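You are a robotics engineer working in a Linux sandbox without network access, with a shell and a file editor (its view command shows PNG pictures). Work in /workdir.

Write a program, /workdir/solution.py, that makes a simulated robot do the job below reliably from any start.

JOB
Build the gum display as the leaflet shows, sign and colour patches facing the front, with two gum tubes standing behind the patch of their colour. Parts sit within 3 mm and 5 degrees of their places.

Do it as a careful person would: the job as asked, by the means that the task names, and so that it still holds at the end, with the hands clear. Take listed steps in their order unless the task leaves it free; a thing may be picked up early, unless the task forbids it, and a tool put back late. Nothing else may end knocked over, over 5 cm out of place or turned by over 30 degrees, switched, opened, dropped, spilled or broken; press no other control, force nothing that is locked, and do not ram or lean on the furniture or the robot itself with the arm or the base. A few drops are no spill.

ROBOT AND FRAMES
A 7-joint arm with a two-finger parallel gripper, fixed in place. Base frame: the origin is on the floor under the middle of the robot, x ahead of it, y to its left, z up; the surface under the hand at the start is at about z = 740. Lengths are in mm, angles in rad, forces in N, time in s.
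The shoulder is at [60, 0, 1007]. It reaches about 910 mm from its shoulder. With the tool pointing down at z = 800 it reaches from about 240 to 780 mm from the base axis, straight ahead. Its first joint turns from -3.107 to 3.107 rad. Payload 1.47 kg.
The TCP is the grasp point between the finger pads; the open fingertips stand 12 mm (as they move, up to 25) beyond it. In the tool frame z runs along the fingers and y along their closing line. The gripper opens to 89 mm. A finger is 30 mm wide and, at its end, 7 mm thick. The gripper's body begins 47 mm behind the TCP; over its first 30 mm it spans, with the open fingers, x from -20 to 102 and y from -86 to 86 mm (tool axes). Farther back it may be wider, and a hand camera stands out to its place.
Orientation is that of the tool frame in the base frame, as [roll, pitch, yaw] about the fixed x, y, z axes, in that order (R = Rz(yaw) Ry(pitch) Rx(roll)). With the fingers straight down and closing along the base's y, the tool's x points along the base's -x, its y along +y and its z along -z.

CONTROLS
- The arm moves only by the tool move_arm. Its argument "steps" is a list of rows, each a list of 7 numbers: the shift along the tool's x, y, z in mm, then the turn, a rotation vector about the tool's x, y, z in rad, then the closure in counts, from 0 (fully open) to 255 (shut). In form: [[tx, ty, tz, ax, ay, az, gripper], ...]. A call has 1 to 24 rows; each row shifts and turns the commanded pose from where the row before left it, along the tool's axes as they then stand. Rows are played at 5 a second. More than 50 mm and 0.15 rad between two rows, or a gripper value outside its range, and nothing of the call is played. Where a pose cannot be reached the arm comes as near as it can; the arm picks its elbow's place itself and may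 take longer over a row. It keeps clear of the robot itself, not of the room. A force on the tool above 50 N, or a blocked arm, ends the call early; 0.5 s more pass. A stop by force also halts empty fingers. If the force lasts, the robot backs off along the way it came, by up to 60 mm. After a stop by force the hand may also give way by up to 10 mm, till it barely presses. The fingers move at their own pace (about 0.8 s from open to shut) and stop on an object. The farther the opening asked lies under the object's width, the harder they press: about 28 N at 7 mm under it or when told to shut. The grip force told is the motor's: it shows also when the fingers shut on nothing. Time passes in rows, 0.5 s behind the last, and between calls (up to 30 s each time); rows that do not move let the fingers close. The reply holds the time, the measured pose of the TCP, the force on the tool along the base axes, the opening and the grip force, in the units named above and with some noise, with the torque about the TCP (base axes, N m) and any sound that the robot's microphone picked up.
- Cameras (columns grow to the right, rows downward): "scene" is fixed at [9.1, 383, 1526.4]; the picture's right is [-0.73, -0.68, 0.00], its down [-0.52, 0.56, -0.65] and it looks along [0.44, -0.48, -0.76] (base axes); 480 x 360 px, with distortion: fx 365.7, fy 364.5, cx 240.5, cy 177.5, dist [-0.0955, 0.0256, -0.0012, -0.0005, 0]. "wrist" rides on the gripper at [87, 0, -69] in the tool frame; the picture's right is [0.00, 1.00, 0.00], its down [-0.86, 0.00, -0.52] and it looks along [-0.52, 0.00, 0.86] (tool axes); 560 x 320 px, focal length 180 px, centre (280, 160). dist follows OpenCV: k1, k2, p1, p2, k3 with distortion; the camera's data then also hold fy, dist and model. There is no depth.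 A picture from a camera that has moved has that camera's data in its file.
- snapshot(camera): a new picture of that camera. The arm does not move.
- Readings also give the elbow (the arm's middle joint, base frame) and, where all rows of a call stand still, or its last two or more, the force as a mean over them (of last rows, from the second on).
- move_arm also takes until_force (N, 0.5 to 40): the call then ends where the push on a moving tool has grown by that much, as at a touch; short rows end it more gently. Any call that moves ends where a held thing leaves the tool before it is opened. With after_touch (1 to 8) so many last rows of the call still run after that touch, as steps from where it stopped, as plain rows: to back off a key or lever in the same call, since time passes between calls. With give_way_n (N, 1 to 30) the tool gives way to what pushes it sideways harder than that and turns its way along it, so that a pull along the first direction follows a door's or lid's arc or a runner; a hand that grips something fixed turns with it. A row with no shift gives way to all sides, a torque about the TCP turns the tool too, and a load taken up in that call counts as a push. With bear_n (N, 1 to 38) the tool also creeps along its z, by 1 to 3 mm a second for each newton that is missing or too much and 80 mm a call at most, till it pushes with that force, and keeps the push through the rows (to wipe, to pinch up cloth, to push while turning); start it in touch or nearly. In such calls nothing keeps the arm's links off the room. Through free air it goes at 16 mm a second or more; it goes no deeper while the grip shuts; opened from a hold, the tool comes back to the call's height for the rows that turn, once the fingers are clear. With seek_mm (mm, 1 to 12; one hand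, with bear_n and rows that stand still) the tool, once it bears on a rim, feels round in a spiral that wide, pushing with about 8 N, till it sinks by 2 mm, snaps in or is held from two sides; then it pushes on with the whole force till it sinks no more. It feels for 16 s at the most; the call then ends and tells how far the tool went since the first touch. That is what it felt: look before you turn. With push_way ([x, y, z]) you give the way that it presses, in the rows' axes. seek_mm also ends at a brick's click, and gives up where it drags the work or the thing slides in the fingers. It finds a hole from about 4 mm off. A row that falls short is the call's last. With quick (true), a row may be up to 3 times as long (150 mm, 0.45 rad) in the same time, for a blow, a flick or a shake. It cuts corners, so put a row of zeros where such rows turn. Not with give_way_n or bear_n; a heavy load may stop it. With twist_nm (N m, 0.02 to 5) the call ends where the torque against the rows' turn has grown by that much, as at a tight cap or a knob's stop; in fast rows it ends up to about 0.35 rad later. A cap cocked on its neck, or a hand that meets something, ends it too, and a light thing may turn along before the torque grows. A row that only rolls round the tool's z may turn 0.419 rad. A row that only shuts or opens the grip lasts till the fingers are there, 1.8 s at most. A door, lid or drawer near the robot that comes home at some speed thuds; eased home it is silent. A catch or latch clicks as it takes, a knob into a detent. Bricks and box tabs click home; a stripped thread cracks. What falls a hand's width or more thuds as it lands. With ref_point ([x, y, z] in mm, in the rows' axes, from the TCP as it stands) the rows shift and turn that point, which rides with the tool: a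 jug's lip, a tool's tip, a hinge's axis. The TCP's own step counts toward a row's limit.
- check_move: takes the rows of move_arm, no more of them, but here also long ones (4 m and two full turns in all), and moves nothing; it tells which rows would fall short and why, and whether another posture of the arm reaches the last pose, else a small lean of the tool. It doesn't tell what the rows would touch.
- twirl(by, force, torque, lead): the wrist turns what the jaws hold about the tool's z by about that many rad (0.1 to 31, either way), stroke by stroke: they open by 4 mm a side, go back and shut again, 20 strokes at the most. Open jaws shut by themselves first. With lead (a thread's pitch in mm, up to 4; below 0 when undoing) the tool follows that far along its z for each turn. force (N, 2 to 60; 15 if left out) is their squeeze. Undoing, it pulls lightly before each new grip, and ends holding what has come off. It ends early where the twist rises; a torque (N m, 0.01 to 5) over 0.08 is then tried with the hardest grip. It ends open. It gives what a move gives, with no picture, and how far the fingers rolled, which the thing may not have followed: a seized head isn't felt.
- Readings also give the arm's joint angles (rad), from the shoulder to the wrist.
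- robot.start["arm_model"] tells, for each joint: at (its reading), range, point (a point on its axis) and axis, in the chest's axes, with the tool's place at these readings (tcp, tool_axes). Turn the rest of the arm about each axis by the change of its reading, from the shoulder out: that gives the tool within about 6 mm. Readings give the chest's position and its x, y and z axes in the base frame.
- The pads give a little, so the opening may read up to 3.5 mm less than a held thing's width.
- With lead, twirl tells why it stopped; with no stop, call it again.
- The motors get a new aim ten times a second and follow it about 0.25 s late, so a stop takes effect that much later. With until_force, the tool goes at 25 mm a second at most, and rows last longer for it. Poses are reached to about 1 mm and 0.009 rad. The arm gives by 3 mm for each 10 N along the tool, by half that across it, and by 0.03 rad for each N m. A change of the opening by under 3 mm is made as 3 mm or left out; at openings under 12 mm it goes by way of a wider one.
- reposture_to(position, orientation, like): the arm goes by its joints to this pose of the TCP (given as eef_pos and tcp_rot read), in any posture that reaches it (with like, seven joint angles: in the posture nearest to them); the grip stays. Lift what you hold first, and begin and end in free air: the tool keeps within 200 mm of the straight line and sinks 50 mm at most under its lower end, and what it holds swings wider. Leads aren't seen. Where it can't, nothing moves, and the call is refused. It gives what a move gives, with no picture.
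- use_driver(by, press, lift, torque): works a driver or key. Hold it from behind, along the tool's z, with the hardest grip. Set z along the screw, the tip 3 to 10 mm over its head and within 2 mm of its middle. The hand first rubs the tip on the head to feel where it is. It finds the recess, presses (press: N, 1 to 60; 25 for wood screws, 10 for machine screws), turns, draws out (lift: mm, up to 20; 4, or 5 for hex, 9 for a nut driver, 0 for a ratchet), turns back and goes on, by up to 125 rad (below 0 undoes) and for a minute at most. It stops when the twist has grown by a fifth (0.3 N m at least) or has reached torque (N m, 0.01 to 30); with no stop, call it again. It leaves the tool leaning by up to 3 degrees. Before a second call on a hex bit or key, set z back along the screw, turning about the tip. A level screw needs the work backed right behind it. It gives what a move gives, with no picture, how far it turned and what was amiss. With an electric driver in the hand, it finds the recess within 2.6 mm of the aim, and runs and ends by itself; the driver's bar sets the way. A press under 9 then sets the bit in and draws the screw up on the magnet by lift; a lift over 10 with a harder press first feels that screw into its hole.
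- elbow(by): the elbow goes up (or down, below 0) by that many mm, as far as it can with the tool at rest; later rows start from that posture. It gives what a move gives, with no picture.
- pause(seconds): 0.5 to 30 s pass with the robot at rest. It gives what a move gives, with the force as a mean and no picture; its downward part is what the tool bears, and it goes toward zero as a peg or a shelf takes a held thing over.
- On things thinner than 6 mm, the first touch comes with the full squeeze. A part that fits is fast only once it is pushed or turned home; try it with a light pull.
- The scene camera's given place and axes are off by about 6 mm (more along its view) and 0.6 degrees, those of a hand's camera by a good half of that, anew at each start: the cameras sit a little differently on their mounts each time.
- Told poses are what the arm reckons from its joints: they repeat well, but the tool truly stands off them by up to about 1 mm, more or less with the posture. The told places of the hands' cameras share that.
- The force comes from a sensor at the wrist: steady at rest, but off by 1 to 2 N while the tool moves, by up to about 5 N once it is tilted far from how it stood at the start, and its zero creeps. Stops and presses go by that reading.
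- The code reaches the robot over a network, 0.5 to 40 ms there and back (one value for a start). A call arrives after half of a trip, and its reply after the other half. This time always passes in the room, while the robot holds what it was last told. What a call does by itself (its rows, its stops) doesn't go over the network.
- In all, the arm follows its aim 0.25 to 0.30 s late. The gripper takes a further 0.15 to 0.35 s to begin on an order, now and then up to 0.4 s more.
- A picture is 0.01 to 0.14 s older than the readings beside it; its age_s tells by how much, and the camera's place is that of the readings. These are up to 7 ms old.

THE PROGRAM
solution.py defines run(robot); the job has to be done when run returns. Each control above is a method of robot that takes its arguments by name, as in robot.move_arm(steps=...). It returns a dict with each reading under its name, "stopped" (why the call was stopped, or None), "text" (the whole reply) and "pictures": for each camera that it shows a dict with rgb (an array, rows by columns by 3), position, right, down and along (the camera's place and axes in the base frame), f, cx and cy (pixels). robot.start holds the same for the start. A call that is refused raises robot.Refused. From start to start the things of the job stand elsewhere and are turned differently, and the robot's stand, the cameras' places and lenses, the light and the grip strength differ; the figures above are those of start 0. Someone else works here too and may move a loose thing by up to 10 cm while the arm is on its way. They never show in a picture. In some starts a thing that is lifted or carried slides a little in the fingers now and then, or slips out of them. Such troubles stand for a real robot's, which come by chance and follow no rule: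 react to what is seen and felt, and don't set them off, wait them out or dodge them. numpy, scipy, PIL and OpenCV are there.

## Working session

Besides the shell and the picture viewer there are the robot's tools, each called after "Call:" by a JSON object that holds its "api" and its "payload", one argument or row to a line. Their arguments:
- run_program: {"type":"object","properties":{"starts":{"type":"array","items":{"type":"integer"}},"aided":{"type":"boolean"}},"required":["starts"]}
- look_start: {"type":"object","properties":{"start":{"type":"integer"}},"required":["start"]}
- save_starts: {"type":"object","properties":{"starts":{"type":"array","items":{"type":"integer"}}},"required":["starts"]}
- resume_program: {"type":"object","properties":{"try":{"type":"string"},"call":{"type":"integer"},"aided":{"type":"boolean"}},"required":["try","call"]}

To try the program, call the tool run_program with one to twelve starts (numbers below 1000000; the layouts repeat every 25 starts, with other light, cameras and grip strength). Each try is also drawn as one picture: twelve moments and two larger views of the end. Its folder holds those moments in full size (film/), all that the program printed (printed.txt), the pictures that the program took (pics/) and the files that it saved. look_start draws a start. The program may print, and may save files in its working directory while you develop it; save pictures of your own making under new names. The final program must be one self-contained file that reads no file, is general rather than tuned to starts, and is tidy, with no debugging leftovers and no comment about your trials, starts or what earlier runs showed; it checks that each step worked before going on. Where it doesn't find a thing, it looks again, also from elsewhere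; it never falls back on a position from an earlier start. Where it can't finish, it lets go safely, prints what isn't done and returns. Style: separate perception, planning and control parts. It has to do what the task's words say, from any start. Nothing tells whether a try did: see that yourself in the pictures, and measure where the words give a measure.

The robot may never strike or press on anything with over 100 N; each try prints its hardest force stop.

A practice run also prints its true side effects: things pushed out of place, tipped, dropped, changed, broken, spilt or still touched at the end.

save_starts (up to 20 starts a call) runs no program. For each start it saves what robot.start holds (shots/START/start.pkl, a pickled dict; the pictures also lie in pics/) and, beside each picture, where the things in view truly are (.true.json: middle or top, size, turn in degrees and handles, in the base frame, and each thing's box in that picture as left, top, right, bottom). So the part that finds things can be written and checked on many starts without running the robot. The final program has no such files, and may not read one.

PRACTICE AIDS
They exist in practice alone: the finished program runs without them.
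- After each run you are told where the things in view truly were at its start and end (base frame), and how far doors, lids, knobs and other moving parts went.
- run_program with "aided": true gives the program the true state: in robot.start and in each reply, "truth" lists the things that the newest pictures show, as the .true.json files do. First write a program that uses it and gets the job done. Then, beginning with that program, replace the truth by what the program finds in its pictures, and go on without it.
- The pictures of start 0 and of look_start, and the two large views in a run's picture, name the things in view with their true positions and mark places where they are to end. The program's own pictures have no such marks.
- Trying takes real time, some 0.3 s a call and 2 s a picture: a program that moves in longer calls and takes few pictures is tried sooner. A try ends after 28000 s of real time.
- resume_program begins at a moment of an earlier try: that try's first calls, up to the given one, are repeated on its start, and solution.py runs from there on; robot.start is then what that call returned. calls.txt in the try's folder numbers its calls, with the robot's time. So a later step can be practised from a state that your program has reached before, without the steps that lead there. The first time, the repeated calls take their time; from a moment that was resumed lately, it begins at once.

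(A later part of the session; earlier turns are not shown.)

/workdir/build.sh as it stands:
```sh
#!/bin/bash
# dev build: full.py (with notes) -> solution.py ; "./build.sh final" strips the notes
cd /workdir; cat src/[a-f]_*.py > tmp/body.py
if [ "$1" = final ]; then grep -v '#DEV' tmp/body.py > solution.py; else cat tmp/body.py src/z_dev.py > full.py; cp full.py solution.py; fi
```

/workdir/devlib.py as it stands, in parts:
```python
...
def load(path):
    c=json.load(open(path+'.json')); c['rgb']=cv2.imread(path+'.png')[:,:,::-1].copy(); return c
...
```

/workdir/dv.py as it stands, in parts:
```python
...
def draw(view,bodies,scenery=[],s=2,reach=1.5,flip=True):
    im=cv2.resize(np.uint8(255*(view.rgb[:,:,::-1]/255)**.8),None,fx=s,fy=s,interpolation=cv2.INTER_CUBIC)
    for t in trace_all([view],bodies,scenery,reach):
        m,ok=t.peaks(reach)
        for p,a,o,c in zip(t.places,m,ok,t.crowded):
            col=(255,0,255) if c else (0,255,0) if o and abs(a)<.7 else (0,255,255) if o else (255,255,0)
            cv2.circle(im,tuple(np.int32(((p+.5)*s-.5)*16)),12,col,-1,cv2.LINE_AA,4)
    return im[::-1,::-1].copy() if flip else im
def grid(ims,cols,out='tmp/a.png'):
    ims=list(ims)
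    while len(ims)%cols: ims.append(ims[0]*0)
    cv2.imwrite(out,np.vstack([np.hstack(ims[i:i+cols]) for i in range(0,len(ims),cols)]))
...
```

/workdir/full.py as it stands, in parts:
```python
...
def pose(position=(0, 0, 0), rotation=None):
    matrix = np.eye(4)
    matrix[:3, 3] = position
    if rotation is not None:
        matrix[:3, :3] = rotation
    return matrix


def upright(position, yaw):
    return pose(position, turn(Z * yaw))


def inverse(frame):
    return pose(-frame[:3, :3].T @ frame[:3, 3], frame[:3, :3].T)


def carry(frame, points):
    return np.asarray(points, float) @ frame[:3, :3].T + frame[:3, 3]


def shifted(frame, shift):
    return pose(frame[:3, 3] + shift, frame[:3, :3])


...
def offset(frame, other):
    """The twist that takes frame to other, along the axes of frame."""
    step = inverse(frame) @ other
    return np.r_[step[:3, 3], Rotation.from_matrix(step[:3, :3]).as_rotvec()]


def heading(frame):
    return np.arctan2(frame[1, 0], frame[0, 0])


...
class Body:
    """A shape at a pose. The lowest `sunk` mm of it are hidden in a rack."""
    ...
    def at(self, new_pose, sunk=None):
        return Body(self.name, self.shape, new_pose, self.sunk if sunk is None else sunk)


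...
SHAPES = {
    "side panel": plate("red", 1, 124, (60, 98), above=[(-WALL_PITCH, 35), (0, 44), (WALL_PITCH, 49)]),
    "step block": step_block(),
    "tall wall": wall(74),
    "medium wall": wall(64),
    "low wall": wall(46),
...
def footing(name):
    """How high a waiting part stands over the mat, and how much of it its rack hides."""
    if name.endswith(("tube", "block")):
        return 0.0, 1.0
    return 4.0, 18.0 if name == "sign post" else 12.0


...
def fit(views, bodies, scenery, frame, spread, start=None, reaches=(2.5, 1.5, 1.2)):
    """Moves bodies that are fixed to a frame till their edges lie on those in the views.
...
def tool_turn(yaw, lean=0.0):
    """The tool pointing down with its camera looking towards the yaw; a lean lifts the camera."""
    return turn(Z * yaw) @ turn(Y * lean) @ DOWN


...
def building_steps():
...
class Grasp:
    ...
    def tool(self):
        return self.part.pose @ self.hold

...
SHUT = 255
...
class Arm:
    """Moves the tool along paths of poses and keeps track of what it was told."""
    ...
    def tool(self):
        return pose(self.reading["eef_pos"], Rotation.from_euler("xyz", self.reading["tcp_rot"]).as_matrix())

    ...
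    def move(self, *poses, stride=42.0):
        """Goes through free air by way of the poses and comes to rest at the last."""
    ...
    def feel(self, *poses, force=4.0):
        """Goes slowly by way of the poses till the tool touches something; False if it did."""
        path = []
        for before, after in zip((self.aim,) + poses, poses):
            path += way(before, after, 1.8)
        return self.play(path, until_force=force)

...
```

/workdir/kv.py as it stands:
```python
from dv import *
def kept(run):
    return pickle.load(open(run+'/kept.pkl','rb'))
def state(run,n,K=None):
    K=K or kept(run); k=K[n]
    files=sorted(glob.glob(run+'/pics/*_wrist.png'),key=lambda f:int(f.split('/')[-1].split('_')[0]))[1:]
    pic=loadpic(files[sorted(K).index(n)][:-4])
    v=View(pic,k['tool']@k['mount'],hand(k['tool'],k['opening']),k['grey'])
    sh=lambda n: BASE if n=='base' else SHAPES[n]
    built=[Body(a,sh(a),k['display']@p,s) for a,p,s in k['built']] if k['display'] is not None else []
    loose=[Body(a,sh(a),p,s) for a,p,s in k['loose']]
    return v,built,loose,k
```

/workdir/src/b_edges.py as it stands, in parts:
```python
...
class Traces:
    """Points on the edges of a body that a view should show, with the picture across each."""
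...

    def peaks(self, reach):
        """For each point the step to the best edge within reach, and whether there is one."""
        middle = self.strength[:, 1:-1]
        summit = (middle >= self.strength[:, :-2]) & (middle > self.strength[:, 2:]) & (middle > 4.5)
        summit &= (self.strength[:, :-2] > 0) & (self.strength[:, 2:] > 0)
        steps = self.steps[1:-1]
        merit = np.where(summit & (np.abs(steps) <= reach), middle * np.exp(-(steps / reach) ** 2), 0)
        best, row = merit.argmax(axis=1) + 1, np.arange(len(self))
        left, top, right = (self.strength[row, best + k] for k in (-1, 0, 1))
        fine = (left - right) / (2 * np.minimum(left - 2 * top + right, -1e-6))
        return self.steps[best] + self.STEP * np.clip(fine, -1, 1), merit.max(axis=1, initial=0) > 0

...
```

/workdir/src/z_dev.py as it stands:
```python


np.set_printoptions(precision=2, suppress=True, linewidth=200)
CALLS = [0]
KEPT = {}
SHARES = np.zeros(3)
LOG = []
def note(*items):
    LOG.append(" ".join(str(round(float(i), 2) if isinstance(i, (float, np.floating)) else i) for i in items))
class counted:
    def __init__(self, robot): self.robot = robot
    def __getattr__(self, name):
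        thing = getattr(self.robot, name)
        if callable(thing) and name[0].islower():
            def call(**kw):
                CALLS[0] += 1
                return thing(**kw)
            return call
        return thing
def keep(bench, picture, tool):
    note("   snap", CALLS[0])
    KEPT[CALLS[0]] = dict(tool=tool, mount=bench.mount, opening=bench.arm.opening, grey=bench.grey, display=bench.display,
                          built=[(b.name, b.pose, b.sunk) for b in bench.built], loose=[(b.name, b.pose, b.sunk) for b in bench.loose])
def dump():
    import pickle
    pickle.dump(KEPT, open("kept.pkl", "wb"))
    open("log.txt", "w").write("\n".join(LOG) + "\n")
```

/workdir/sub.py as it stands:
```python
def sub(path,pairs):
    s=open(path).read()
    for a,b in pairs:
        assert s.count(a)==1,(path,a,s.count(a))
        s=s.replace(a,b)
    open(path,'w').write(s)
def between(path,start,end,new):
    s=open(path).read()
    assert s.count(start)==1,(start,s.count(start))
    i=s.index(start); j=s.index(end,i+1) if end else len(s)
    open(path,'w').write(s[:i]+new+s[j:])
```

```bash
cd /workdir && cat > ab.py <<'E'
import sys,re,numpy as np
np.set_printoptions(precision=1,suppress=True,linewidth=170)
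for r in sys.argv[1:]:
    L=open(r+'/log.txt').read().split('\n'); print(r)
    name=None;out=[]
    for i,l in enumerate(L):
        if l.startswith('====='):
            if name: print(name[:12].ljust(12),*out)
            name=l[6:l.index(' (')]; out=[]; first=True
        if l.startswith('   held') and not L[i-1].startswith('   held'):
            q=np.array([float(x) for x in re.findall(r'-?\d+\.?\d*',l)])
            if L[i-2].strip()=='A': A=q; out.append(f'n{L[i-1].split()[-1]}')
            elif first: first=False; out+= [f'n{L[i-2].split()[-1]}',(q-A)[[0,2,4]],q[12]]
        if l.startswith('   gap'): out.append('g%.0f'%float(l.split()[1])) if len(out)<14 else 0
        if l.startswith('   placed'): out+=[np.array([float(x) for x in re.findall(r'-?\d+\.?\d*',l)])[[0,1,2,3,4]]]
        if l.startswith('gone') or 'SOUND' in l: out.append(l[:60])
    print(name[:12].ljust(12),*out)
E
python3 ab.py runs/017_start{19,2,3,5}; export OMP_NUM_THREADS=1; python3 - <<'E'
from kv import *
ims=[]
for r,n in (('19',98),('19',103),('19',128),('3',305),('3',308),('3',335)):
    v,b,l,k=state('runs/017_start'+r,n)
    im=np.uint8(255*(v.rgb[:,:,::-1]/255)**.8)[::-1,::-1][40:300,250:310]
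    ims.append(cv2.resize(im,None,fx=3.4,fy=3.4,interpolation=cv2.INTER_CUBIC))
grid(ims,6)
E
```

```text
runs/017_start19
side panel   n70 n73 [ 0.7 -1.1  6.4] 0.72 g13 g0 [ 0.1 -0.3  1.4  1.1  5.3]
side panel   n98 n103 [ -0.3   2.5 -69.6] 0.58 g14 g14 g14 g14 g14 g14 g15 g14 g14 g14
runs/017_start2
side panel   n67 n70 [-0.4 -0.6  5.1] 0.75 g1 [-0.  -0.2  2.4 -2.5 11.1]
side panel   n86 n90 [ 0.5 -0.1  2.9] 0.7 g1 [-0.1 -0.3  1.4 -2.2  7.7]
step block   n104 n107 [ 0.2 -0.3  1.9] 0.89 g0 [ 0.6 -0.6  0.1  6.7 -7.6]
tall wall    n126 n130 [ 0.3 -0.5  5.4] 0.87 g0 [-0.3 -0.1  0.4  4.2  8.6]
medium wall  n149 n153 [ 0.7 -0.6 20.9] 0.86 g0 [ 0.2 -0.2  0.   5.7  1.1]
low wall     n173 n177 [ 0.5 -0.5 -0.7] 0.78 g-0 [ 0.  -0.4  0.8 -1.9  4.2]
lane divider n197 n200 [-1.  -2.1  1.6] 0.93 g-0 [ 0.4 -0.2 -2.3  6.3  8.8]
lane divider n220 n223 [-3.1  1.8  5.5] 0.65 g24 g24 g24 g24 g-0 [  0.6   0.6  -1.2  -0.7 -15.5]
lane divider n252 n255 [-1.6  1.1  1.4] 0.63 g0 [-0.1  0.3 -1.5 -3.3 12.2]
sign post    n274 n277 [ -0.1   1.1 139. ] 0.69 g0 [ 0.   0.5 -1.7  5.7 -4.7]
sign post    n296 n299 [ 0.9 -0.6 85.4] 0.59 g0 [ 0.1  0.2 -2.8  0.3 -7.3]
header sign  n318 n321 [  0.    1.  -11.3] 0.75 g0 [ 0.  -0.   0.4  2.   5.5]
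teal gum tub n340 n344 [-2.4  2.8 -2.4] 0.78 g0 [-1.1 -0.1 -0.  -0.5 -0.5]
orange gum t n360 n364 [-1.6  1.5 34.3] 0.8 g0 [-0.2 -0.1 -0.   0.1 -0.4]
purple gum t n380 n383 [-0.3 -0.1 27.9] 0.65 g0 [-0.1  0.4 -0.  -0.1 -0.5]
white gum tu n398 n401 [ 0.1 -1.5 51.6] 0.76 g-0 [-0.5  0.9 -0.   0.3 -0.2]
teal gum tub n417 n422 [  1.9  -0.5 -22. ] 0.75 g1 [-2.2  0.8 -0.  -0.1 -0.5]
orange gum t n439 n442 [ 0.4  0.7 25.3] 0.87 g1 [-1.6  0.6 -0.   0.  -0.7]
purple gum t n460 n464 [-1.2  0.9  0.1] 0.74 g0 [ 1.2 -0.2 -0.  -0.  -0.4]
white gum tu n482 n485 [-0.9 -0.2 57. ] 0.76 g-0 [ 0.6  0.5 -0.   0.6 -0.3]
runs/017_start3
side panel   n69 n72 [ 1.  -0.4  2.2] 0.79 g13 g14 g14 g14 g14 g14 g14 g14 g0 [  0.1  -0.   -3.3   1.4 -19.6]
side panel   n109 n114 [ 0.6  0.2 -0.4] 0.77 g13 g12 g14 g14 g12 g12 g14 g14 g14 g14 [-0.1 -0.5  2.5 -4.  -4.1]
step block   n168 n171 [-0.6 -0.2  3.5] 0.96 g13 g1 [-0.  -0.2  1.6 -7.5 -2.6]
tall wall    n190 n193 [0.7 0.9 9.6] 0.86 g36 g36 g37 g0 [ 0.2 -0.   1.3 -3.5  5.7]
medium wall  n220 n224 [ 1.2 -0.3  3.5] 0.89 g35 g0 [ 0.2 -0.6  1.6 -0.1  3.3]
low wall     n252 n256 [ -0.8   1.8 -18.4] 0.82 g19 g19 g20 g4 g-0 [ 0.4 -0.8  1.6 -4.9 15.8]
lane divider n284 n287 [ 0.2  0.7 -2.8] 0.92 g-0 [-0.5 -0.5 -1.5 16.6 -2.7]
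lane divider n305 n308 [ 3.6 -5.9 82.7] 0.83 g25 g25 g25 g25 g25 g26 g25 g25 g24 g25
runs/017_start5
side panel   n70 n73 [0.  0.2 0.1] 0.8 g1 [-0.1 -0.   2.2 -3.2 12.5]
side panel   n92 n96 [-0.8  0.2 -0.8] 0.79 g1 [ 0.  -0.6  2.1 -3.5  6.5]
step block   n110 n114 [-0.3  0.1 -2.3] 0.96 g1 [ 0.6  0.2  1.3 -1.7  2.3]
tall wall    n129 n132 [ 0.9 -1.3 15.9] 0.76 g-0 [-0.1 -0.   0.7 -4.6  5.9]
medium wall  n149 n152 [ 1.6 -2.2 29. ] 0.72 g1 [ 0.3 -0.1  0.8  6.5  6. ]
low wall     n173 n177 [ -3.2   2.8 -28.9] 0.87 g-0 [ 0.3 -0.3  0.5 -0.8 17.8]
lane divider n193 n196 [-0.2  0.7 -7.9] 0.92 g0 [ 0.1 -0.2 -1.2 -0.3 -8.7]
lane divider n212 n215 [-2.4  0.8 11.2] 0.91 g23 g23 g24 g23 g0 [-0.   0.2 -0.5 -3.   6.5]
lane divider n237 n240 [-2.3  0.7 -0.9] 0.9 g24 g24 g24 g24 g0 [  0.2   0.1  -0.    3.  -12.7]
sign post    n269 n272 [-1.3 -1.  55.1] 0.66 g0 [-0.   0.5  0.6  0.6  7.8]
sign post    n287 n291 [ 5.7 -6.8 71.2] 0.53 g11 g11 g13 g-0 [  0.   -0.2  -2.1  -2.3 -14.2]
header sign  n317 n321 [  0.    0.3 -10.8] 0.75 g-0 [ 0.1  0.1  0.1 -7.8 11.7]
teal gum tub n336 n339 [ 3.2 -3.   1.3] 0.7 g0 [ 0.8 -0.8 -0.  -0.1 -0.3]
orange gum t n355 n358 [ 2.1 -1.4 10.2] 0.84 g-0 [ 1.1  0.1 -0.  -0.1 -0.5]
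purple gum t n379 n382 [ 1.8 -1.8  9.9] 0.69 g0 [-1.2 -0.2 -0.   0.3 -0.6]
white gum tu n402 n406 [ 0.4 -1.3 47.1] 0.8 g-0 [ 2.4  1.  -0.   0.2 -0.2]
teal gum tub n427 n432 [ 4.1 -2.9 -2. ] 0.81 g0 [ 1.2 -0.4 -0.  -0.  -0.3]
orange gum t n454 n457 [ 4.6 -3.9  2.3] 0.79 g0 [ 2.7  0.1 -0.  -0.1 -0.4]
purple gum t n475 n478 [ 3.4 -2.2  7.1] 0.77 g-0 [-0.5  0.5 -0.  -0.  -0.4]
white gum tu n495 n499 [-0.2 -0.8 39.2] 0.79 g0 [ 3.8  0.5 -0.   0.2 -0.1]
```

View /workdir/tmp/a.png

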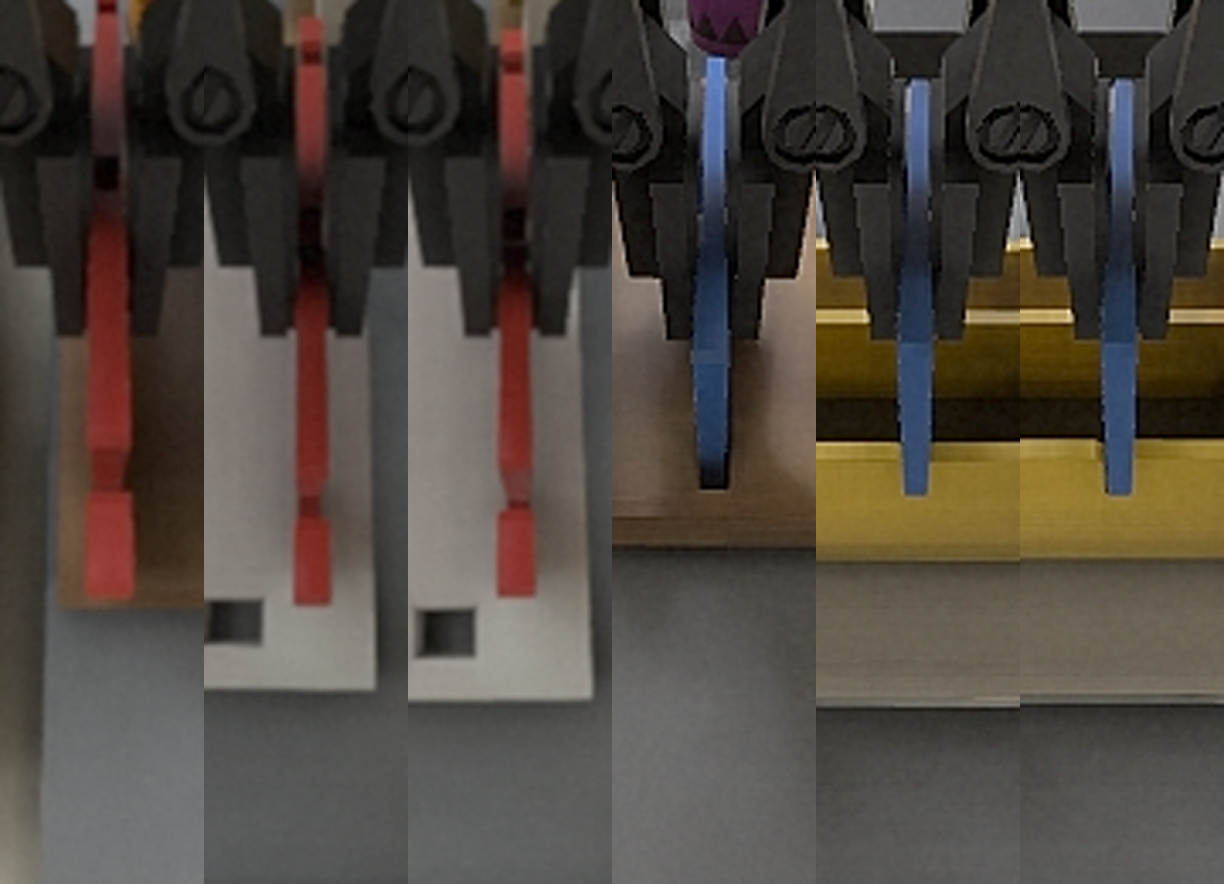

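```bash
cd /workdir && grep "^calib\|^display" runs/017_start{3,2,5,19}/log.txt; sed -n '/side panel (0, -95/,/step block (24/p' runs/017_start3/log.txt | grep -v "^check\|see .* tube\|stopped\|snap" | cut -c1-150 | head -52
```

```text
runs/017_start3/log.txt:calibration [-0.21  1.29 -5.13  3.21  2.83 -1.32] rms 0.58
runs/017_start3/log.txt:display [494.6  -95.46 770.27] -0.35 grey [89.15 88.87 89.01]
runs/017_start2/log.txt:calibration [ 2.2  -0.65  5.51  0.03  4.55  0.38] rms 0.56
runs/017_start2/log.txt:display [522.53 388.79 770.64] 45.08 grey [97.01 97.41 91.31]
runs/017_start5/log.txt:calibration [-0.66  1.94 -3.83 -1.05  1.32 -0.68] rms 0.5
runs/017_start5/log.txt:display [522.88 317.34 770.06] 44.77 grey [73.88 74.65 73.1 ]
runs/017_start19/log.txt:calibration [0.05 0.99 5.39 4.31 0.47 1.41] rms 0.47
runs/017_start19/log.txt:display [593.5  319.37 771.25] 45.0 grey [84.88 86.59 87.51]
===== side panel (0, -95.0, -14.0) call 62
grasp [ 5.    0.   79.15] [180.   0.] [15. 15.]
   see side panel [ -1.19   0.48   0.01  -0.12   0.18 -10.52] 0.85 60 62 [0.75 0.97 0.95]
   at grasp [ 0.75 -0.28 -0.82 -4.9  -2.93 -3.26]
   closed 4.8 19.4 [-0.2, 0.2, 0.3] [ 0.85 -0.28 -0.72 -4.9  -2.93 -3.26]
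   A
   held [ 0.09  0.59  0.05  0.91 15.87  4.27] [0.34 0.15 0.41 2.49 2.27 3.04] 0.83 70
   held [-0.58  0.62 -0.    1.01 -0.17  3.91] [0.14 0.14 0.1  2.27 0.96 2.89] 0.78 62
   lifted 4.8 [0.3, 0.2, -0.4] 
   width 4.8
   held [ 1.14 -0.13 -0.37 -0.51 18.05  0.79] [0.37 0.16 0.48 2.49 2.52 3.19] 0.79 69
   held [ 0.08 -0.13 -0.   -0.96 -0.04  1.19] [0.14 0.15 0.1  2.21 1.   2.99] 0.72 62
   display [ 0.5   0.23  0.12  0.11 -0.03 -0.51] 0.93 322
   line up [-0.28  0.34 -0.29  0.72] [ 5.43  0.85 -3.41]
   line up [-0.6  -0.18 -0.58 -0.81] [4.46 0.83 5.59]
   line up [-0.26  0.18 -0.27  0.56] [ 3.43 -0.15 -3.42]
   line up [-0.26  0.34 -0.27  0.72] [ 5.43 -0.15 -3.42]
   gap 13.33 [-0.6, -0.2, -0.1] [0.03, -0.01, 0.01] [ 0.36 -0.42 13.33]
   gap 13.73 [-0.2, -0.1, 0.2] [0.0, 0.01, 0.01] [ 1.16 -0.42 13.73]
   gap 14.13 [0.1, 0.1, 0.6] [-0.03, -0.08, 0.01] [ 3.76 -0.32 14.13]
   gap 14.33 [0.1, 0.3, 0.4] [-0.07, 0.03, 0.02] [ 1.96  2.08 14.33]
   gap 14.23 [-0.2, 0.5, 0.6] [-0.07, 0.07, 0.01] [-1.34  0.18 14.23]
   gap 13.63 [-0.6, 0.6, 0.0] [0.0, -0.06, 0.03] [ 0.66 -1.12 13.63]
   gap 14.33 [-0.1, 0.0, 0.1] [-0.02, -0.05, 0.0] [ 4.16  2.98 14.33]
   gap 14.33 [-0.2, 0.0, 0.5] [-0.01, -0.01, 0.0] [-1.04  2.18 14.33]
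   gap 0.33 [0.2, 0.5, 0.4] [0.1, -0.04, 0.04] [-1.74 -1.52  0.33]
   pressed 0.33 [-2.0, 2.8, 6.5] [0.26, -0.03, 0.02]
move error [ 0.63  1.15 -0.26 -1.74 -3.16  1.13]
   placed [  0.15  -0.04  -3.31   1.4  -19.57  -0.77] 0.72
===== side panel (0, 95.0, -14.0) call 101
grasp [ 5.    0.   79.15] [180.   0.] [15. 15.]
move error [-0.36  0.31  1.13  6.31  5.43  1.68]
   see side panel [ 0.16  0.62  0.01 -0.14  0.54 -3.06] 0.74 55 58 [0.56 0.98 0.93]
   at grasp [ 0.06  0.1   0.28  2.01 -1.9  -4.72]
   closed 4.8 19.6 [0.0, 0.5, 0.1] [ 0.06  0.    0.28  2.02 -1.9   4.28]
   A
   held [-0.21  0.59  0.13 -0.07 14.96  5.19] [0.33 0.16 0.39 2.71 2.22 3.12] 0.82 68
   held [-0.78  0.6  -0.    0.84 -0.09  4.69] [0.13 0.15 0.1  2.2  0.97 2.94] 0.74 62
   lifted 4.8 [0.2, -0.3, -0.5] 
move error [-0.24 -0.51  0.89 -8.64 -4.28 -0.5 ]
   width 4.8
   held [ 0.4  -0.14  0.31 -0.68 14.53  0.34] [0.34 0.18 0.4  2.44 2.22 3.51] 0.77 67
   held [ 0.02 -0.17 -0.   -0.41 -0.06  1.03] [0.13 0.15 0.1  2.14 0.99 3.1 ] 0.72 63
   display [-0.93 -1.16  0.19 -0.12 -0.03 -3.18] 0.83 275
   line up [ 0.19 -0.49  0.2  -0.67] [ 2.84 -0.19  1.64]
   line up [-0.71  0.71 -0.7   0.53] [ 2.84 -0.19  1.64]
   line up [0.39 0.41 0.4  0.23] [ 2.84 -0.19  1.64]
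   line up [ 0.01 -1.08 -0.01 -0.37] [ 2.83 -0.18 -6.36]
   gap 12.71 [-0.8, 0.1, -0.1] [0.06, 0.04, 0.03] [-0.31  1.01 12.71]
   gap 11.71 [-0.9, -0.2, 0.6] [-0.04, 0.0, 0.02] [-1.11  1.41 11.71]
   gap 13.91 [0.0, 0.2, 0.3] [-0.03, 0.0, 0.02] [ 2.49  1.41 13.91]
   gap 13.91 [-0.3, -1.2, 0.8] [-0.05, 0.11, 0.07] [ 0.19  2.61 13.91]
```

```bash
cd /workdir && export OMP_NUM_THREADS=1; cat > t_a.py <<'E'
from kv import *
import sys,re
def truth(n):
    out=[]
    for f in glob.glob(f'shots/{n}/pics/*.true.json'):
        out+=json.load(open(f))['things']
    return out
for r in sys.argv[1:]:
  K=kept(r); T=truth(int(r.split('start')[1])%25)
  L=open(r+'/log.txt').read().split('\n'); print(r)
  for i,l in enumerate(L):
    if l.startswith('====='): name=l[6:l.index(' (')]
    if l.startswith('grasp'):
        q=[float(x) for x in re.findall(r'-?\d+\.?\d*',l)]; hold=pose(q[:3],tool_turn(*np.radians(q[3:5])))
    if l.strip()=='A' and 'tube' not in name and 'block' not in name:
        n=int(L[i+1].split()[-1]); nh=max(m for m in K if m<n)
        out=[]
        for m in (nh,n):
            v,b,lo,k=state(r,m,K)
            guess=K[n]['tool']@inverse(hold)
            t=min([t for t in T if t['name']==name],key=lambda t:np.linalg.norm(np.array(t['centre'][:2])-guess[:2,3]))
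            yaw=np.round(heading(guess)/(np.pi/4))*np.pi/4
            true=upright([*t['centre'][:2],t['foot_top_z'][0]],yaw)
            body=Body(name,SHAPES[name],true,footing(name)[1])
            sc=[x for x in b+lo if np.linalg.norm(x.position-true[:3,3])>15]
            if m==nh: out.append(offset(true,[x for x in lo if np.linalg.norm(x.position-true[:3,3])<15][0].pose)[:3])
            res=fit([v],[body],sc,true,(3,3,.05,.002,.002,.02),reaches=(4,2.5,1.5,1.2))
            out+=[offset(true,res.pose)[:2],round(res.support,2)]
        print(nh,n,name[:11].ljust(11),'hold',hold[:3,3],'survey',*out)
E
python3 t_a.py runs/017_start{3,2,5}
```

```text
runs/017_start3
65 69 side panel  hold [ 5.    0.   79.15] survey [-0.44 -1.16 -0.18] [-1.7  -0.63] 0.79 [-1.93 -0.95] 0.76
105 109 side panel  hold [ 5.    0.   79.15] survey [-1.43 -1.43 -0.38] [-1.13 -0.78] 0.74 [-1.77 -1.22] 0.81
186 190 tall wall   hold [ 0.    0.   74.62] survey [-0.11  0.15 -0.54] [-0.15  0.11] 0.91 [0.68 0.82] 0.86
216 220 medium wall hold [ 0.    0.   64.62] survey [-0.01 -0.29 -0.45] [-0.25 -0.08] 0.8 [-0.71  0.84] 0.86
248 252 low wall    hold [ 0.    0.   46.62] survey [ 0.2   0.26 -0.61] [-0.13  0.32] 0.91 [0.3  0.88] 0.85
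280 284 lane divide hold [-24.     0.    40.82] survey [ 0.59 -0.79 -0.55] [ 0.17 -1.02] 0.85 [-0.11 -1.79] 0.89
301 305 lane divide hold [24.    0.   45.42] survey [-1.83 -1.2  -0.64] [-1.89 -0.74] 0.68 [ 0.18 -1.57] 0.9
runs/017_start2
63 67 side panel  hold [ 5.    0.   79.15] survey [0.68 0.74 0.42] [-0.36  0.73] 0.76 [0.41 0.72] 0.78
82 86 side panel  hold [ 1.32  0.   78.88] survey [ 0.34 -0.02  0.26] [ 0.38 -0.06] 0.73 [-0.12  0.58] 0.71
122 126 tall wall   hold [ 0.    0.   74.62] survey [-0.24 -0.04 -0.25] [-0.28 -0.12] 0.86 [ 0.28 -0.47] 0.75
145 149 medium wall hold [ 0.    0.   64.62] survey [-0.51 -0.13 -0.27] [-0.37 -0.63] 0.92 [-1.08 -0.43] 0.75
169 173 low wall    hold [ 0.    0.   46.62] survey [ 0.45  0.18 -0.13] [-0.04 -0.24] 0.87 [ 0.43 -0.08] 0.88
193 197 lane divide hold [-24.     0.    40.82] survey [-0.11  0.34 -0.32] [1.63 0.36] 0.91 [1.3  0.44] 0.91
216 220 lane divide hold [24.    0.   45.42] survey [-0.93  0.05 -0.44] [ 0.87 -0.16] 0.84 [1.1  0.46] 0.87
248 252 lane divide hold [24.    0.   45.42] survey [-0.53  0.11 -0.34] [ 1.26 -0.01] 0.85 [1.47 0.25] 0.91
270 274 sign post   hold [ -3.73   0.   129.71] survey [-0.29  1.19 -0.32] [-1.2   0.81] 0.71 [-1.36  0.51] 0.52
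292 296 sign post   hold [ -3.73   0.   129.71] survey [-0.64  0.33 -0.31] [-1.45  0.09] 0.6 [-0.92 -0.17] 0.48
314 318 header sign hold [ 0.    0.   70.49] survey [ 0.03  0.39 -0.36] [0.13 0.  ] 0.75 [-0.3  0. ] 0.75
runs/017_start5
66 70 side panel  hold [ 5.    0.   79.15] survey [-0.98 -1.33 -0.21] [-0.87 -0.91] 0.83 [-1.13 -0.46] 0.82
88 92 side panel  hold [ 5.    0.   79.15] survey [-1.32 -1.48 -0.23] [-0.76 -0.21] 0.88 [-1.05 -0.1 ] 0.71
125 129 tall wall   hold [ 0.    0.   74.62] survey [-0.36 -0.01 -0.66] [ 0.17 -0.64] 0.94 [ 0.16 -0.42] 0.91
145 149 medium wall hold [ 0.    0.   64.62] survey [-0.41 -0.21 -0.35] [ 0.11 -0.58] 0.93 [-0.11 -0.59] 0.77
169 173 low wall    hold [ 0.    0.   46.62] survey [ 0.06  0.13 -0.65] [0.42 0.02] 0.76 [0.3  0.21] 0.85
189 193 lane divide hold [-24.     0.    40.82] survey [-1.98 -0.7  -0.76] [-0.81 -0.31] 0.83 [-1.14 -0.4 ] 0.92
208 212 lane divide hold [24.    0.   45.42] survey [-2.41 -1.16 -0.92] [ 0.52 -0.33] 0.87 [0.29 0.26] 0.8
233 237 lane divide hold [24.    0.   45.42] survey [-1.87 -1.2  -0.85] [-1.55 -0.03] 0.73 [0.47 0.31] 0.91
265 269 sign post   hold [  0.     0.   129.99] survey [-0.14 -0.62 -0.83] [-0.99  0.09] 0.64 [-0.96 -0.14] 0.58
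283 287 sign post   hold [  0.     0.   129.99] survey [ 0.23 -1.04 -0.87] [-0.83 -0.45] 0.69 [-0.59 -0.68] 0.58
313 317 header sign hold [ 0.    0.   70.49] survey [-0.68 -0.61 -0.89] [-0.24 -0.66] 0.83 [0.2 0. ] 0.75
```

```bash
cd /workdir && export OMP_NUM_THREADS=1; cat > t_d.py <<'E'
from kv import *
import sys,re
steps=building_steps()
for r in sys.argv[1:]:
  K=kept(r)
  L=open(r+'/log.txt').read().split('\n'); print(r); si=-1
  for i,l in enumerate(L):
    if l.startswith('====='): si+=1; first=True
    if si>8: break
    if l.startswith('grasp'):
        q=[float(x) for x in re.findall(r'-?\d+\.?\d*',l)]; hold=pose(q[:3],tool_turn(*np.radians(q[3:5])))
    if 'width' in l and first:
        first=False; st=steps[si]
        n=int(L[i-1].split()[-1]); v,b,lo,k=state(r,n,K)
        held=Body(st.name,SHAPES[st.name],k['tool']@inverse(hold)); D=k['display']
        p=np.array(st.place)+Z*st.entry*0.7
        out=[]
        for spread in ((1.2,1.2,.1,.0003,.0003,.004),(2,2,2,.005,.005,.005)):
            res=fit([v],b,lo+[held],D,spread,reaches=(3,2,1.2))
            a,c=carry(res.pose,p),carry(D,p)
            a=a+(a-v.eye)*(c[2]-a[2])/(a-v.eye)[2]
            out+=[np.r_[(D[:3,:3].T@(a-c))[:2],offset(D,res.pose)[5]*1e3],round(res.support,2)]
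        out+=[offset(D,res.pose)[2:5]*[1,1e3,1e3]]
        j=[m for m in range(i,len(L)) if L[m].startswith('   pressed') or L[m].startswith('=====')]
        if j and 'pressed' in L[j[0]]:
            g=[x for x in L[i:j[0]] if x.startswith('   gap')][-1]; d=[x for x in L[i:j[0]] if x.startswith('   display')][-1]
            g=np.array([float(x) for x in re.findall(r'-?\d+\.?\d*',g)])[-3:]; d=np.array([float(x) for x in re.findall(r'-?\d+\.?\d*',d)])
            out+=['seated',(D[:3,:3].T@g)[:2]+d[:2]+d[5]*1e-3*np.array([-p[1],p[0]])]
        print(st.name[:11].ljust(11),*out)
E
python3 t_d.py runs/017_start{3,2,5}
```

```text
runs/017_start3
side panel  [ 0.26  0.24 -1.1 ] 0.96 [ 0.31 -0.07 -0.68] 0.93 [ 0.38  1.34 -0.12] seated [-1.28 -1.3 ]
side panel  [-0.74 -1.1  -3.  ] 0.86 [-0.79 -0.56 -0.78] 0.9 [ 0.73 -4.74 -0.21] seated [-2.11 -0.68]
step block  [0.25 0.01 0.62] 0.74 [ 0.09  1.   -1.3 ] 0.73 [1.33 1.47 4.29] seated [0.24 0.01]
tall wall   [-0.21 -0.06 -0.69] 0.87 [ 0.01  0.83 -1.27] 0.93 [1.78 5.74 0.02] seated [0.62 1.02]
medium wall [ 0.92  0.14 -0.6 ] 0.77 [ 0.41  1.05 -1.04] 0.84 [1.82 0.29 4.52] seated [0.67 0.63]
low wall    [ 0.56 -0.35  1.59] 0.7 [0.2  0.14 1.16] 0.71 [ 1.26 -0.36  0.36] seated [1.45 0.73]
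lane divide [-0.05 -1.19 -0.45] 0.66 [-0.4  -0.68 -1.39] 0.83 [ 1.53  1.21 -5.62] seated [ 0.74 -1.16]
lane divide [-0.03 -0.53 -2.69] 0.75 [-0.62 -1.   -2.78] 0.85 [ 2.4   2.18 -5.23]
runs/017_start2
side panel  [ 0.06  0.7  -1.07] 0.88 [ 0.29  0.62 -0.49] 0.91 [-0.01  2.67  4.11] seated [0.87 0.21]
side panel  [ 0.21 -0.41  1.96] 0.87 [ 0.41 -0.49  1.07] 0.88 [-0.32 -0.77  2.32] seated [0.23 0.06]
step block  [-0.28 -0.49  5.01] 0.79 [-0.12 -0.12  4.49] 0.8 [ 0.56 -1.33  0.13] seated [ 0.33 -0.67]
tall wall   [ 0.14 -0.48  0.61] 0.89 [ 0.25 -0.29  0.36] 0.87 [0.5  5.82 2.09] seated [ 0.54 -0.54]
medium wall [ 0.59 -0.25 -0.07] 0.92 [ 0.56 -0.14  0.81] 0.93 [0.2  3.5  3.77] seated [ 0.71 -0.22]
low wall    [ 0.72 -0.24 -0.91] 0.82 [ 0.67 -0.13  0.59] 0.9 [0.05 4.83 2.34] seated [ 0.56 -0.61]
lane divide [ 0.71 -0.38 -0.72] 0.69 [ 0.59 -0.01 -0.44] 0.82 [ 0.74 -1.15 -2.49] seated [ 0.98 -0.46]
lane divide [ 0.38 -0.49  0.61] 0.76 [ 0.16 -0.42 -2.17] 0.88 [ 0.69  4.73 -2.21] seated [-0.27  0.72]
lane divide [ 1.1   0.31 -0.15] 0.64 [ 0.83  0.2  -1.07] 0.83 [0.74 1.98 0.29] seated [1.45 0.64]
runs/017_start5
side panel  [ 0.35  0.55 -1.27] 0.97 [ 0.6   0.54 -0.66] 0.97 [-0.09  1.26  1.58] seated [0.2  0.35]
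side panel  [-0.32 -0.9   1.15] 0.85 [-0.12 -0.86  1.64] 0.84 [ 0.05 -4.07  0.74] seated [-0.42 -0.24]
step block  [0.11 0.08 3.06] 0.76 [0.38 0.43 2.18] 0.84 [ 0.81 -1.93  4.55] seated [1.14 0.06]
tall wall   [ 0.06 -0.05 -0.16] 0.9 [0.66 0.23 0.27] 0.97 [1.07 5.22 6.54] seated [0.26 0.22]
medium wall [ 0.47 -0.31  3.41] 0.79 [0.14 0.52 3.72] 0.96 [1.3  7.59 3.41] seated [ 0.83 -0.49]
low wall    [ 0.88 -0.69  4.47] 0.67 [ 0.54 -0.2   7.18] 0.77 [0.66 6.4  5.49] seated [1.03 0.09]
lane divide [-0.01 -0.09  2.38] 0.7 [-0.34 -0.35  1.81] 0.67 [ 1.06  4.89 -0.48] seated [ 0.78 -0.21]
lane divide [-0.06 -0.07  0.31] 0.71 [-0.37 -0.29 -0.45] 0.84 [ 1.24  0.77 -3.69] seated [-1.42  0.73]
lane divide [ 0.25  0.61 -0.76] 0.72 [ 0.03  0.28 -1.35] 0.87 [ 1.08  1.9  -4.52] seated [-1.12  0.74]
```

```bash
cd /workdir && python3 - <<'E'
from sub import *
sub('src/b_edges.py',[
('''    def peaks(self, reach):
        """For each point the step to the best edge within reach, and whether there is one."""''',
'''    def peaks(self, reach, about=0.0):
        """For each point the step to the best edge within reach of about, and whether there is one."""'''),
("        steps = self.steps[1:-1]\n","        steps = self.steps[1:-1] - np.reshape(about, (-1, 1))\n"),
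])
E
./build.sh; export OMP_NUM_THREADS=1; cat > t_s.py <<'E'
from kv import *
import sys,re,copy
for r in sys.argv[1:]:
  K=kept(r)
  L=open(r+'/log.txt').read().split('\n'); print(r); out=[]
  for i,l in enumerate(L):
    if l.startswith('====='): name=l[6:l.index(' (')]; first=True
    if l.startswith('grasp'):
        q=[float(x) for x in re.findall(r'-?\d+\.?\d*',l)]; hold=pose(q[:3],tool_turn(*np.radians(q[3:5])))
    if l.strip()=='A': na=int(L[i+1].split()[-1])
    if 'width' in l and first:
        first=False
        n=int(L[i-1].split()[-1]); a,b,lo,k=state(r,na,K); v,_,_,_=state(r,n,K)
        body=Body(name,SHAPES[name],k['tool']@inverse(hold),footing(name)[1]+2)
        res=fit([a],[body],[],k['tool'],(1.5,1,.1,.004,.001,.006),reaches=(4,2.5,1.5))
        body=body.at(res.pose@inverse(hold))
        v.place,v.hand=a.place,a.hand
        old,new=(Traces(w,body,[],4) for w in (a,v))
        m,f=old.peaks(1.5); cross=f&(np.abs(old.normals[:,1])>.7)
        m2,f2=new.peaks(1.2,m); m3,f3=new.peaks(4,m)
        w=old.trust*cross
        out.append(f"{name[:6]}:{cross.sum()}/{(w*~f2).sum()/max(w.sum(),1e-9):.2f}/{(w*(~f2&f3)).sum()/max(w.sum(),1e-9):.2f}")
  print(*out)
E
python3 t_s.py runs/017_start{19,3,2,5}
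```

```text
runs/017_start19
side p:10/0.00/0.00 side p:10/0.81/0.51
runs/017_start3
side p:11/0.00/0.00 side p:11/0.10/0.00 step b:43/0.04/0.04 tall w:9/0.00/0.00 medium:9/0.00/0.00 low wa:11/0.09/0.09 lane d:4/0.00/0.00 lane d:4/1.00/0.23
runs/017_start2
side p:11/0.10/0.10 side p:12/0.00/0.00 step b:43/0.11/0.11 tall w:8/0.00/0.00 medium:8/0.00/0.00 low wa:12/0.18/0.18 lane d:4/0.00/0.00 lane d:3/1.00/0.00 lane d:4/0.70/0.00 sign p:28/0.18/0.18 sign p:33/0.09/0.09 header:0/0.00/0.00 teal g:20/0.15/0.15 orange:22/0.18/0.18 purple:22/0.13/0.09 white :21/0.24/0.09 teal g:22/0.36/0.28 orange:22/0.17/0.13 purple:20/0.29/0.19 white :21/0.30/0.11
runs/017_start5
side p:10/0.12/0.12 side p:9/0.00/0.00 step b:54/0.00/0.00 tall w:9/0.00/0.00 medium:9/0.00/0.00 low wa:10/0.00/0.00 lane d:5/0.00/0.00 lane d:3/0.30/0.30 lane d:4/0.00/0.00 sign p:15/0.00/0.00 sign p:18/0.11/0.11 header:0/0.00/0.00 teal g:20/0.31/0.22 orange:21/0.14/0.10 purple:22/0.23/0.15 white :18/0.29/0.05 teal g:22/0.23/0.15 orange:21/0.28/0.10 purple:21/0.14/0.05 white :22/0.22/0.09
```

```bash
cd /workdir && export OMP_NUM_THREADS=1; python3 - <<'E'
from kv import *
ims=[]
hold=pose((24,0,45.42),tool_turn(np.pi))
for r,na,nb in (('2',220,223),('2',252,255),('5',212,215)):
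  for n in (na,nb):
    v,b,l,k=state('runs/017_start'+r,n)
    body=Body('d',SHAPES['lane divider'],k['tool']@inverse(hold),-1)
    s=5
    im=draw(v,[body],[],s=s,reach=2)
    ims.append(im[45*s:235*s,260*s:300*s])
grid(ims,6)
E
```

```text
(no output)
```

View /workdir/tmp/a.png

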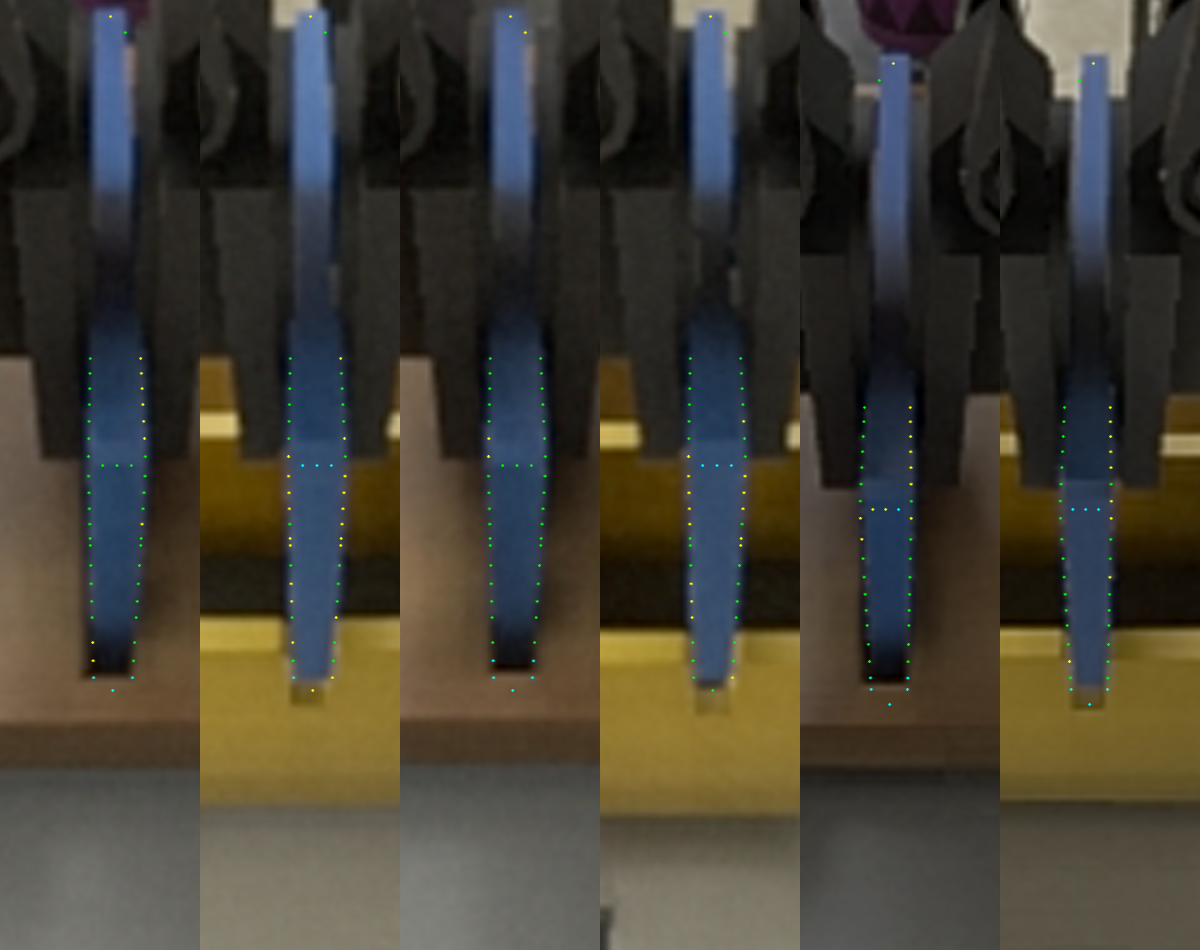

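```bash
cd /workdir && grep -A3 "pressed" runs/017_start3/log.txt | grep "snap" | tr '\n' ' '; sed -n '95,101p;208,213p' runs/017_start3/calls.txt | tr '\n' ';'; cat > exp2.py <<'E'
def run(robot):
    arm=Arm(robot); arm.closure=SHUT
    seat=arm.tool; entry=ENTRY
    for off in ((1.2,0),(0,1.2),(2.5,0),(0,-2.5),(-2.5,2.5),(3.5,1),(0,0)):
        arm.feel(shifted(arm.aim,Z*(seat[2,3]+entry+4-arm.tool[2,3])),force=15)
        arm.move(shifted(seat,[*off,entry+4]))
        real=(arm.tool[:3,3]-seat[:3,3])[:2]
        out=[]
        for k in range(3):
            arm.feel(shifted(arm.aim,Z*(seat[2,3]-4-arm.tool[2,3])))
            gap=arm.tool[2,3]-seat[2,3]; out.append(round(gap,1))
            if gap<3: break
            t=arm.reading['time']
            arm.reading=robot.move_arm(steps=[[0,0,0,0,0,0,255]]*2,bear_n=8,seek_mm=4)
            arm.aim=arm.tool
            print('    seek',round(arm.reading['time']-t,1),'s',(arm.tool[:3,3]-seat[:3,3]),arm.reading['force'],arm.reading['torque'],(arm.reading['stopped'] or arm.reading['text'])[:170])
        print(off,real,out)
    robot.snapshot(camera='wrist')
E
(cat full.py; echo ENTRY=14; cat exp2.py) > solution.py
```

```text
   snap 101    snap 161    snap 183    snap 212    snap 238    snap 277    snap 298 95 125.1 s move_arm;96 126.7 s move_arm;97 128.7 s move_arm;98 129.8 s move_arm;99 131.0 s move_arm;100 132.2 s move_arm;101 132.2 s snapshot;208 288.3 s move_arm;209 290.7 s move_arm;210 292.1 s move_arm;211 293.2 s move_arm;212 293.3 s snapshot;213 294.0 s check_move;
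```

Call:
{"api": "resume_program", "payload": {
  "try": "017_start3",
  "call": 96
}}

```text
start 3: the program ran to its end; ended at 195 s after 33 calls; force stops 0; side effects: gd cheek0 is still touched; picture: runs/018_start3/film.png
truly, at the start (base frame, mm): side panel middle [482.0, -285.0, 802.0], turned -90.0 degrees; side panel middle [482.0, -399.0, 802.0], turned -90.0 degrees; step block middle [462.0, 134.0, 763.0], turned -90.0 degrees; low wall middle [280.0, 107.0, 776.0], turned -90.0 degrees; medium wall middle [356.0, 107.0, 785.0], turned -90.0 degrees; tall wall middle [318.0, 107.0, 790.0], turned -90.0 degrees; lane divider middle [482.0, -247.0, 777.0], turned -90.0 degrees; lane divider middle [482.0, -323.0, 777.0], turned -90.0 degrees; lane divider middle [482.0, -361.0, 777.0], turned -90.0 degrees; sign post middle [540.0, 175.0, 820.0], turned -90.0 degrees; sign post middle [540.0, 95.0, 820.0], turned -90.0 degrees; header sign middle [394.0, 107.0, 789.0], turned -90.0 degrees; teal gum tube middle [377.0, -246.0, 787.0], turned -55.0 degrees; teal gum tube middle [290.0, -316.0, 787.0], turned -106.0 degrees; orange gum tube middle [358.0, -384.0, 787.0], turned -21.0 degrees; orange gum tube middle [290.0, -180.0, 787.0], turned -140.0 degrees
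truly, at the end (base frame, mm): side panel middle [495.0, -191.0, 806.0], turned -90.0 degrees; side panel middle [482.0, -399.0, 802.0], turned -90.0 degrees; step block middle [462.0, 134.0, 763.0], turned -90.0 degrees; low wall middle [280.0, 107.0, 776.0], turned -90.0 degrees; medium wall middle [356.0, 107.0, 785.0], turned -90.0 degrees; tall wall middle [318.0, 107.0, 790.0], turned -90.0 degrees; lane divider middle [482.0, -247.0, 777.0], turned -90.0 degrees; lane divider middle [482.0, -323.0, 777.0], turned -90.0 degrees; lane divider middle [482.0, -361.0, 777.0], turned -90.0 degrees; sign post middle [540.0, 175.0, 820.0], turned -90.0 degrees; header sign middle [394.0, 107.0, 789.0], turned -90.0 degrees; teal gum tube middle [377.0, -246.0, 787.0], turned -55.0 degrees; teal gum tube middle [290.0, -316.0, 787.0], turned -106.0 degrees; orange gum tube middle [358.0, -384.0, 787.0], turned -21.0 degrees; orange gum tube middle [290.0, -180.0, 787.0], turned -140.0 degrees; purple gum tube middle [290.0, -384.0, 787.0], turned -89.0 degrees
    seek 3.2 s [0.2 0.9 0. ] [0.0, -0.2, 1.0] [0.01, 0.09, 0.02] stopped in row 2: it sank and bears again, or is held from two sides; the commanded pose is now the measured one
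(1.2, 0) [1.5 0.5] [np.float64(12.4), np.float64(0.0)]
(0, 1.2) [0.2 0.8] [np.float64(0.1)]
    seek 3.5 s [ 0.   0.5 -0.2] [0.1, -0.1, 0.5] [0.01, 0.1, 0.02] stopped in row 2: it sank and bears again, or is held from two sides; the commanded pose is now the measured one
(2.5, 0) [2.3 0.2] [np.float64(13.2), np.float64(-0.2)]
    seek 6.5 s [-0.1  1.1 -0.3] [0.6, 0.1, 0.1] [0.02, 0.05, -0.01] stopped in row 2: it sank and bears again, or is held from two sides; the commanded pose is now the measured one
(0, -2.5) [ 0.3 -2.8] [np.float64(13.9), np.float64(-0.3)]
    seek 3.0 s [-0.3  0.9 -0.1] [0.8, -0.7, 0.6] [0.02, -0.04, 0.03] stopped in row 2: it sank and bears again, or is held from two sides; the commanded pose is now the measured one
(-2.5, 2.5) [-2.8  2.3] [np.float64(12.7), np.float64(-0.1)]
    seek 3.5 s [-0.1  0.6 -0.4] [-0.2, 0.3, 1.4] [-0.03, -0.03, 0.03] stopped in row 2: it sank and bears again, or is held from two sides; the commanded pose is now the measured one
(3.5, 1) [2.9 0.8] [np.float64(13.9), np.float64(-0.4)]
(0, 0) [ 0.1 -0.1] [np.float64(0.0)]
```

```bash
cd /workdir && sed -n '203,208p' runs/017_start3/calls.txt | tr '\n' ';'; grep -B4 "snap 212" runs/017_start3/log.txt | cut -c1-100
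```

```text
203 277.7 s move_arm;204 278.5 s move_arm;205 280.1 s move_arm;206 280.9 s move_arm;207 286.7 s move_arm;208 288.3 s move_arm;   gap 36.59 [-1.3, -0.4, 0.4] [0.07, 0.0, 0.02] [ 2.44 -1.28 36.59]
   stopped: stopped in row 24: touch; the commanded pose now lies on the row's line, as far along as
   gap 0.39 [-0.2, 0.3, -0.1] [-0.06, 0.0, 0.05] [0.84 1.12 0.39]
   pressed 0.39 [-2.5, 0.8, 5.9] [-0.09, 0.08, -0.02]
   snap 212
```

```bash
cd /workdir && sed -i 's/for off in (.*):/for off in ((1.5,0),(0,2.0),(2.5,-2.5),(0,-3.5),(-3.5,0.5),(-2.5,2.5),(0,0)):/' exp2.py && (cat full.py; echo ENTRY=81; cat exp2.py) > solution.py; grep -B2 "snap 29[0-9]" runs/017_start3/log.txt | cut -c1-100; sed -n '290,298p' runs/017_start3/calls.txt | tr '\n' ';'
```

```text
   stopped: stopped in row 5: touch; the commanded pose now lies on the row's line, as far along as 
   pressed -0.35 [-0.3, 0.1, 0.8] [-0.04, -0.05, 0.03]
   snap 298
290 420.2 s move_arm;291 421.4 s move_arm;292 426.8 s move_arm;293 428.3 s move_arm;294 430.3 s move_arm;295 431.8 s move_arm;296 433.0 s move_arm;297 434.2 s move_arm;298 434.2 s snapshot;
```

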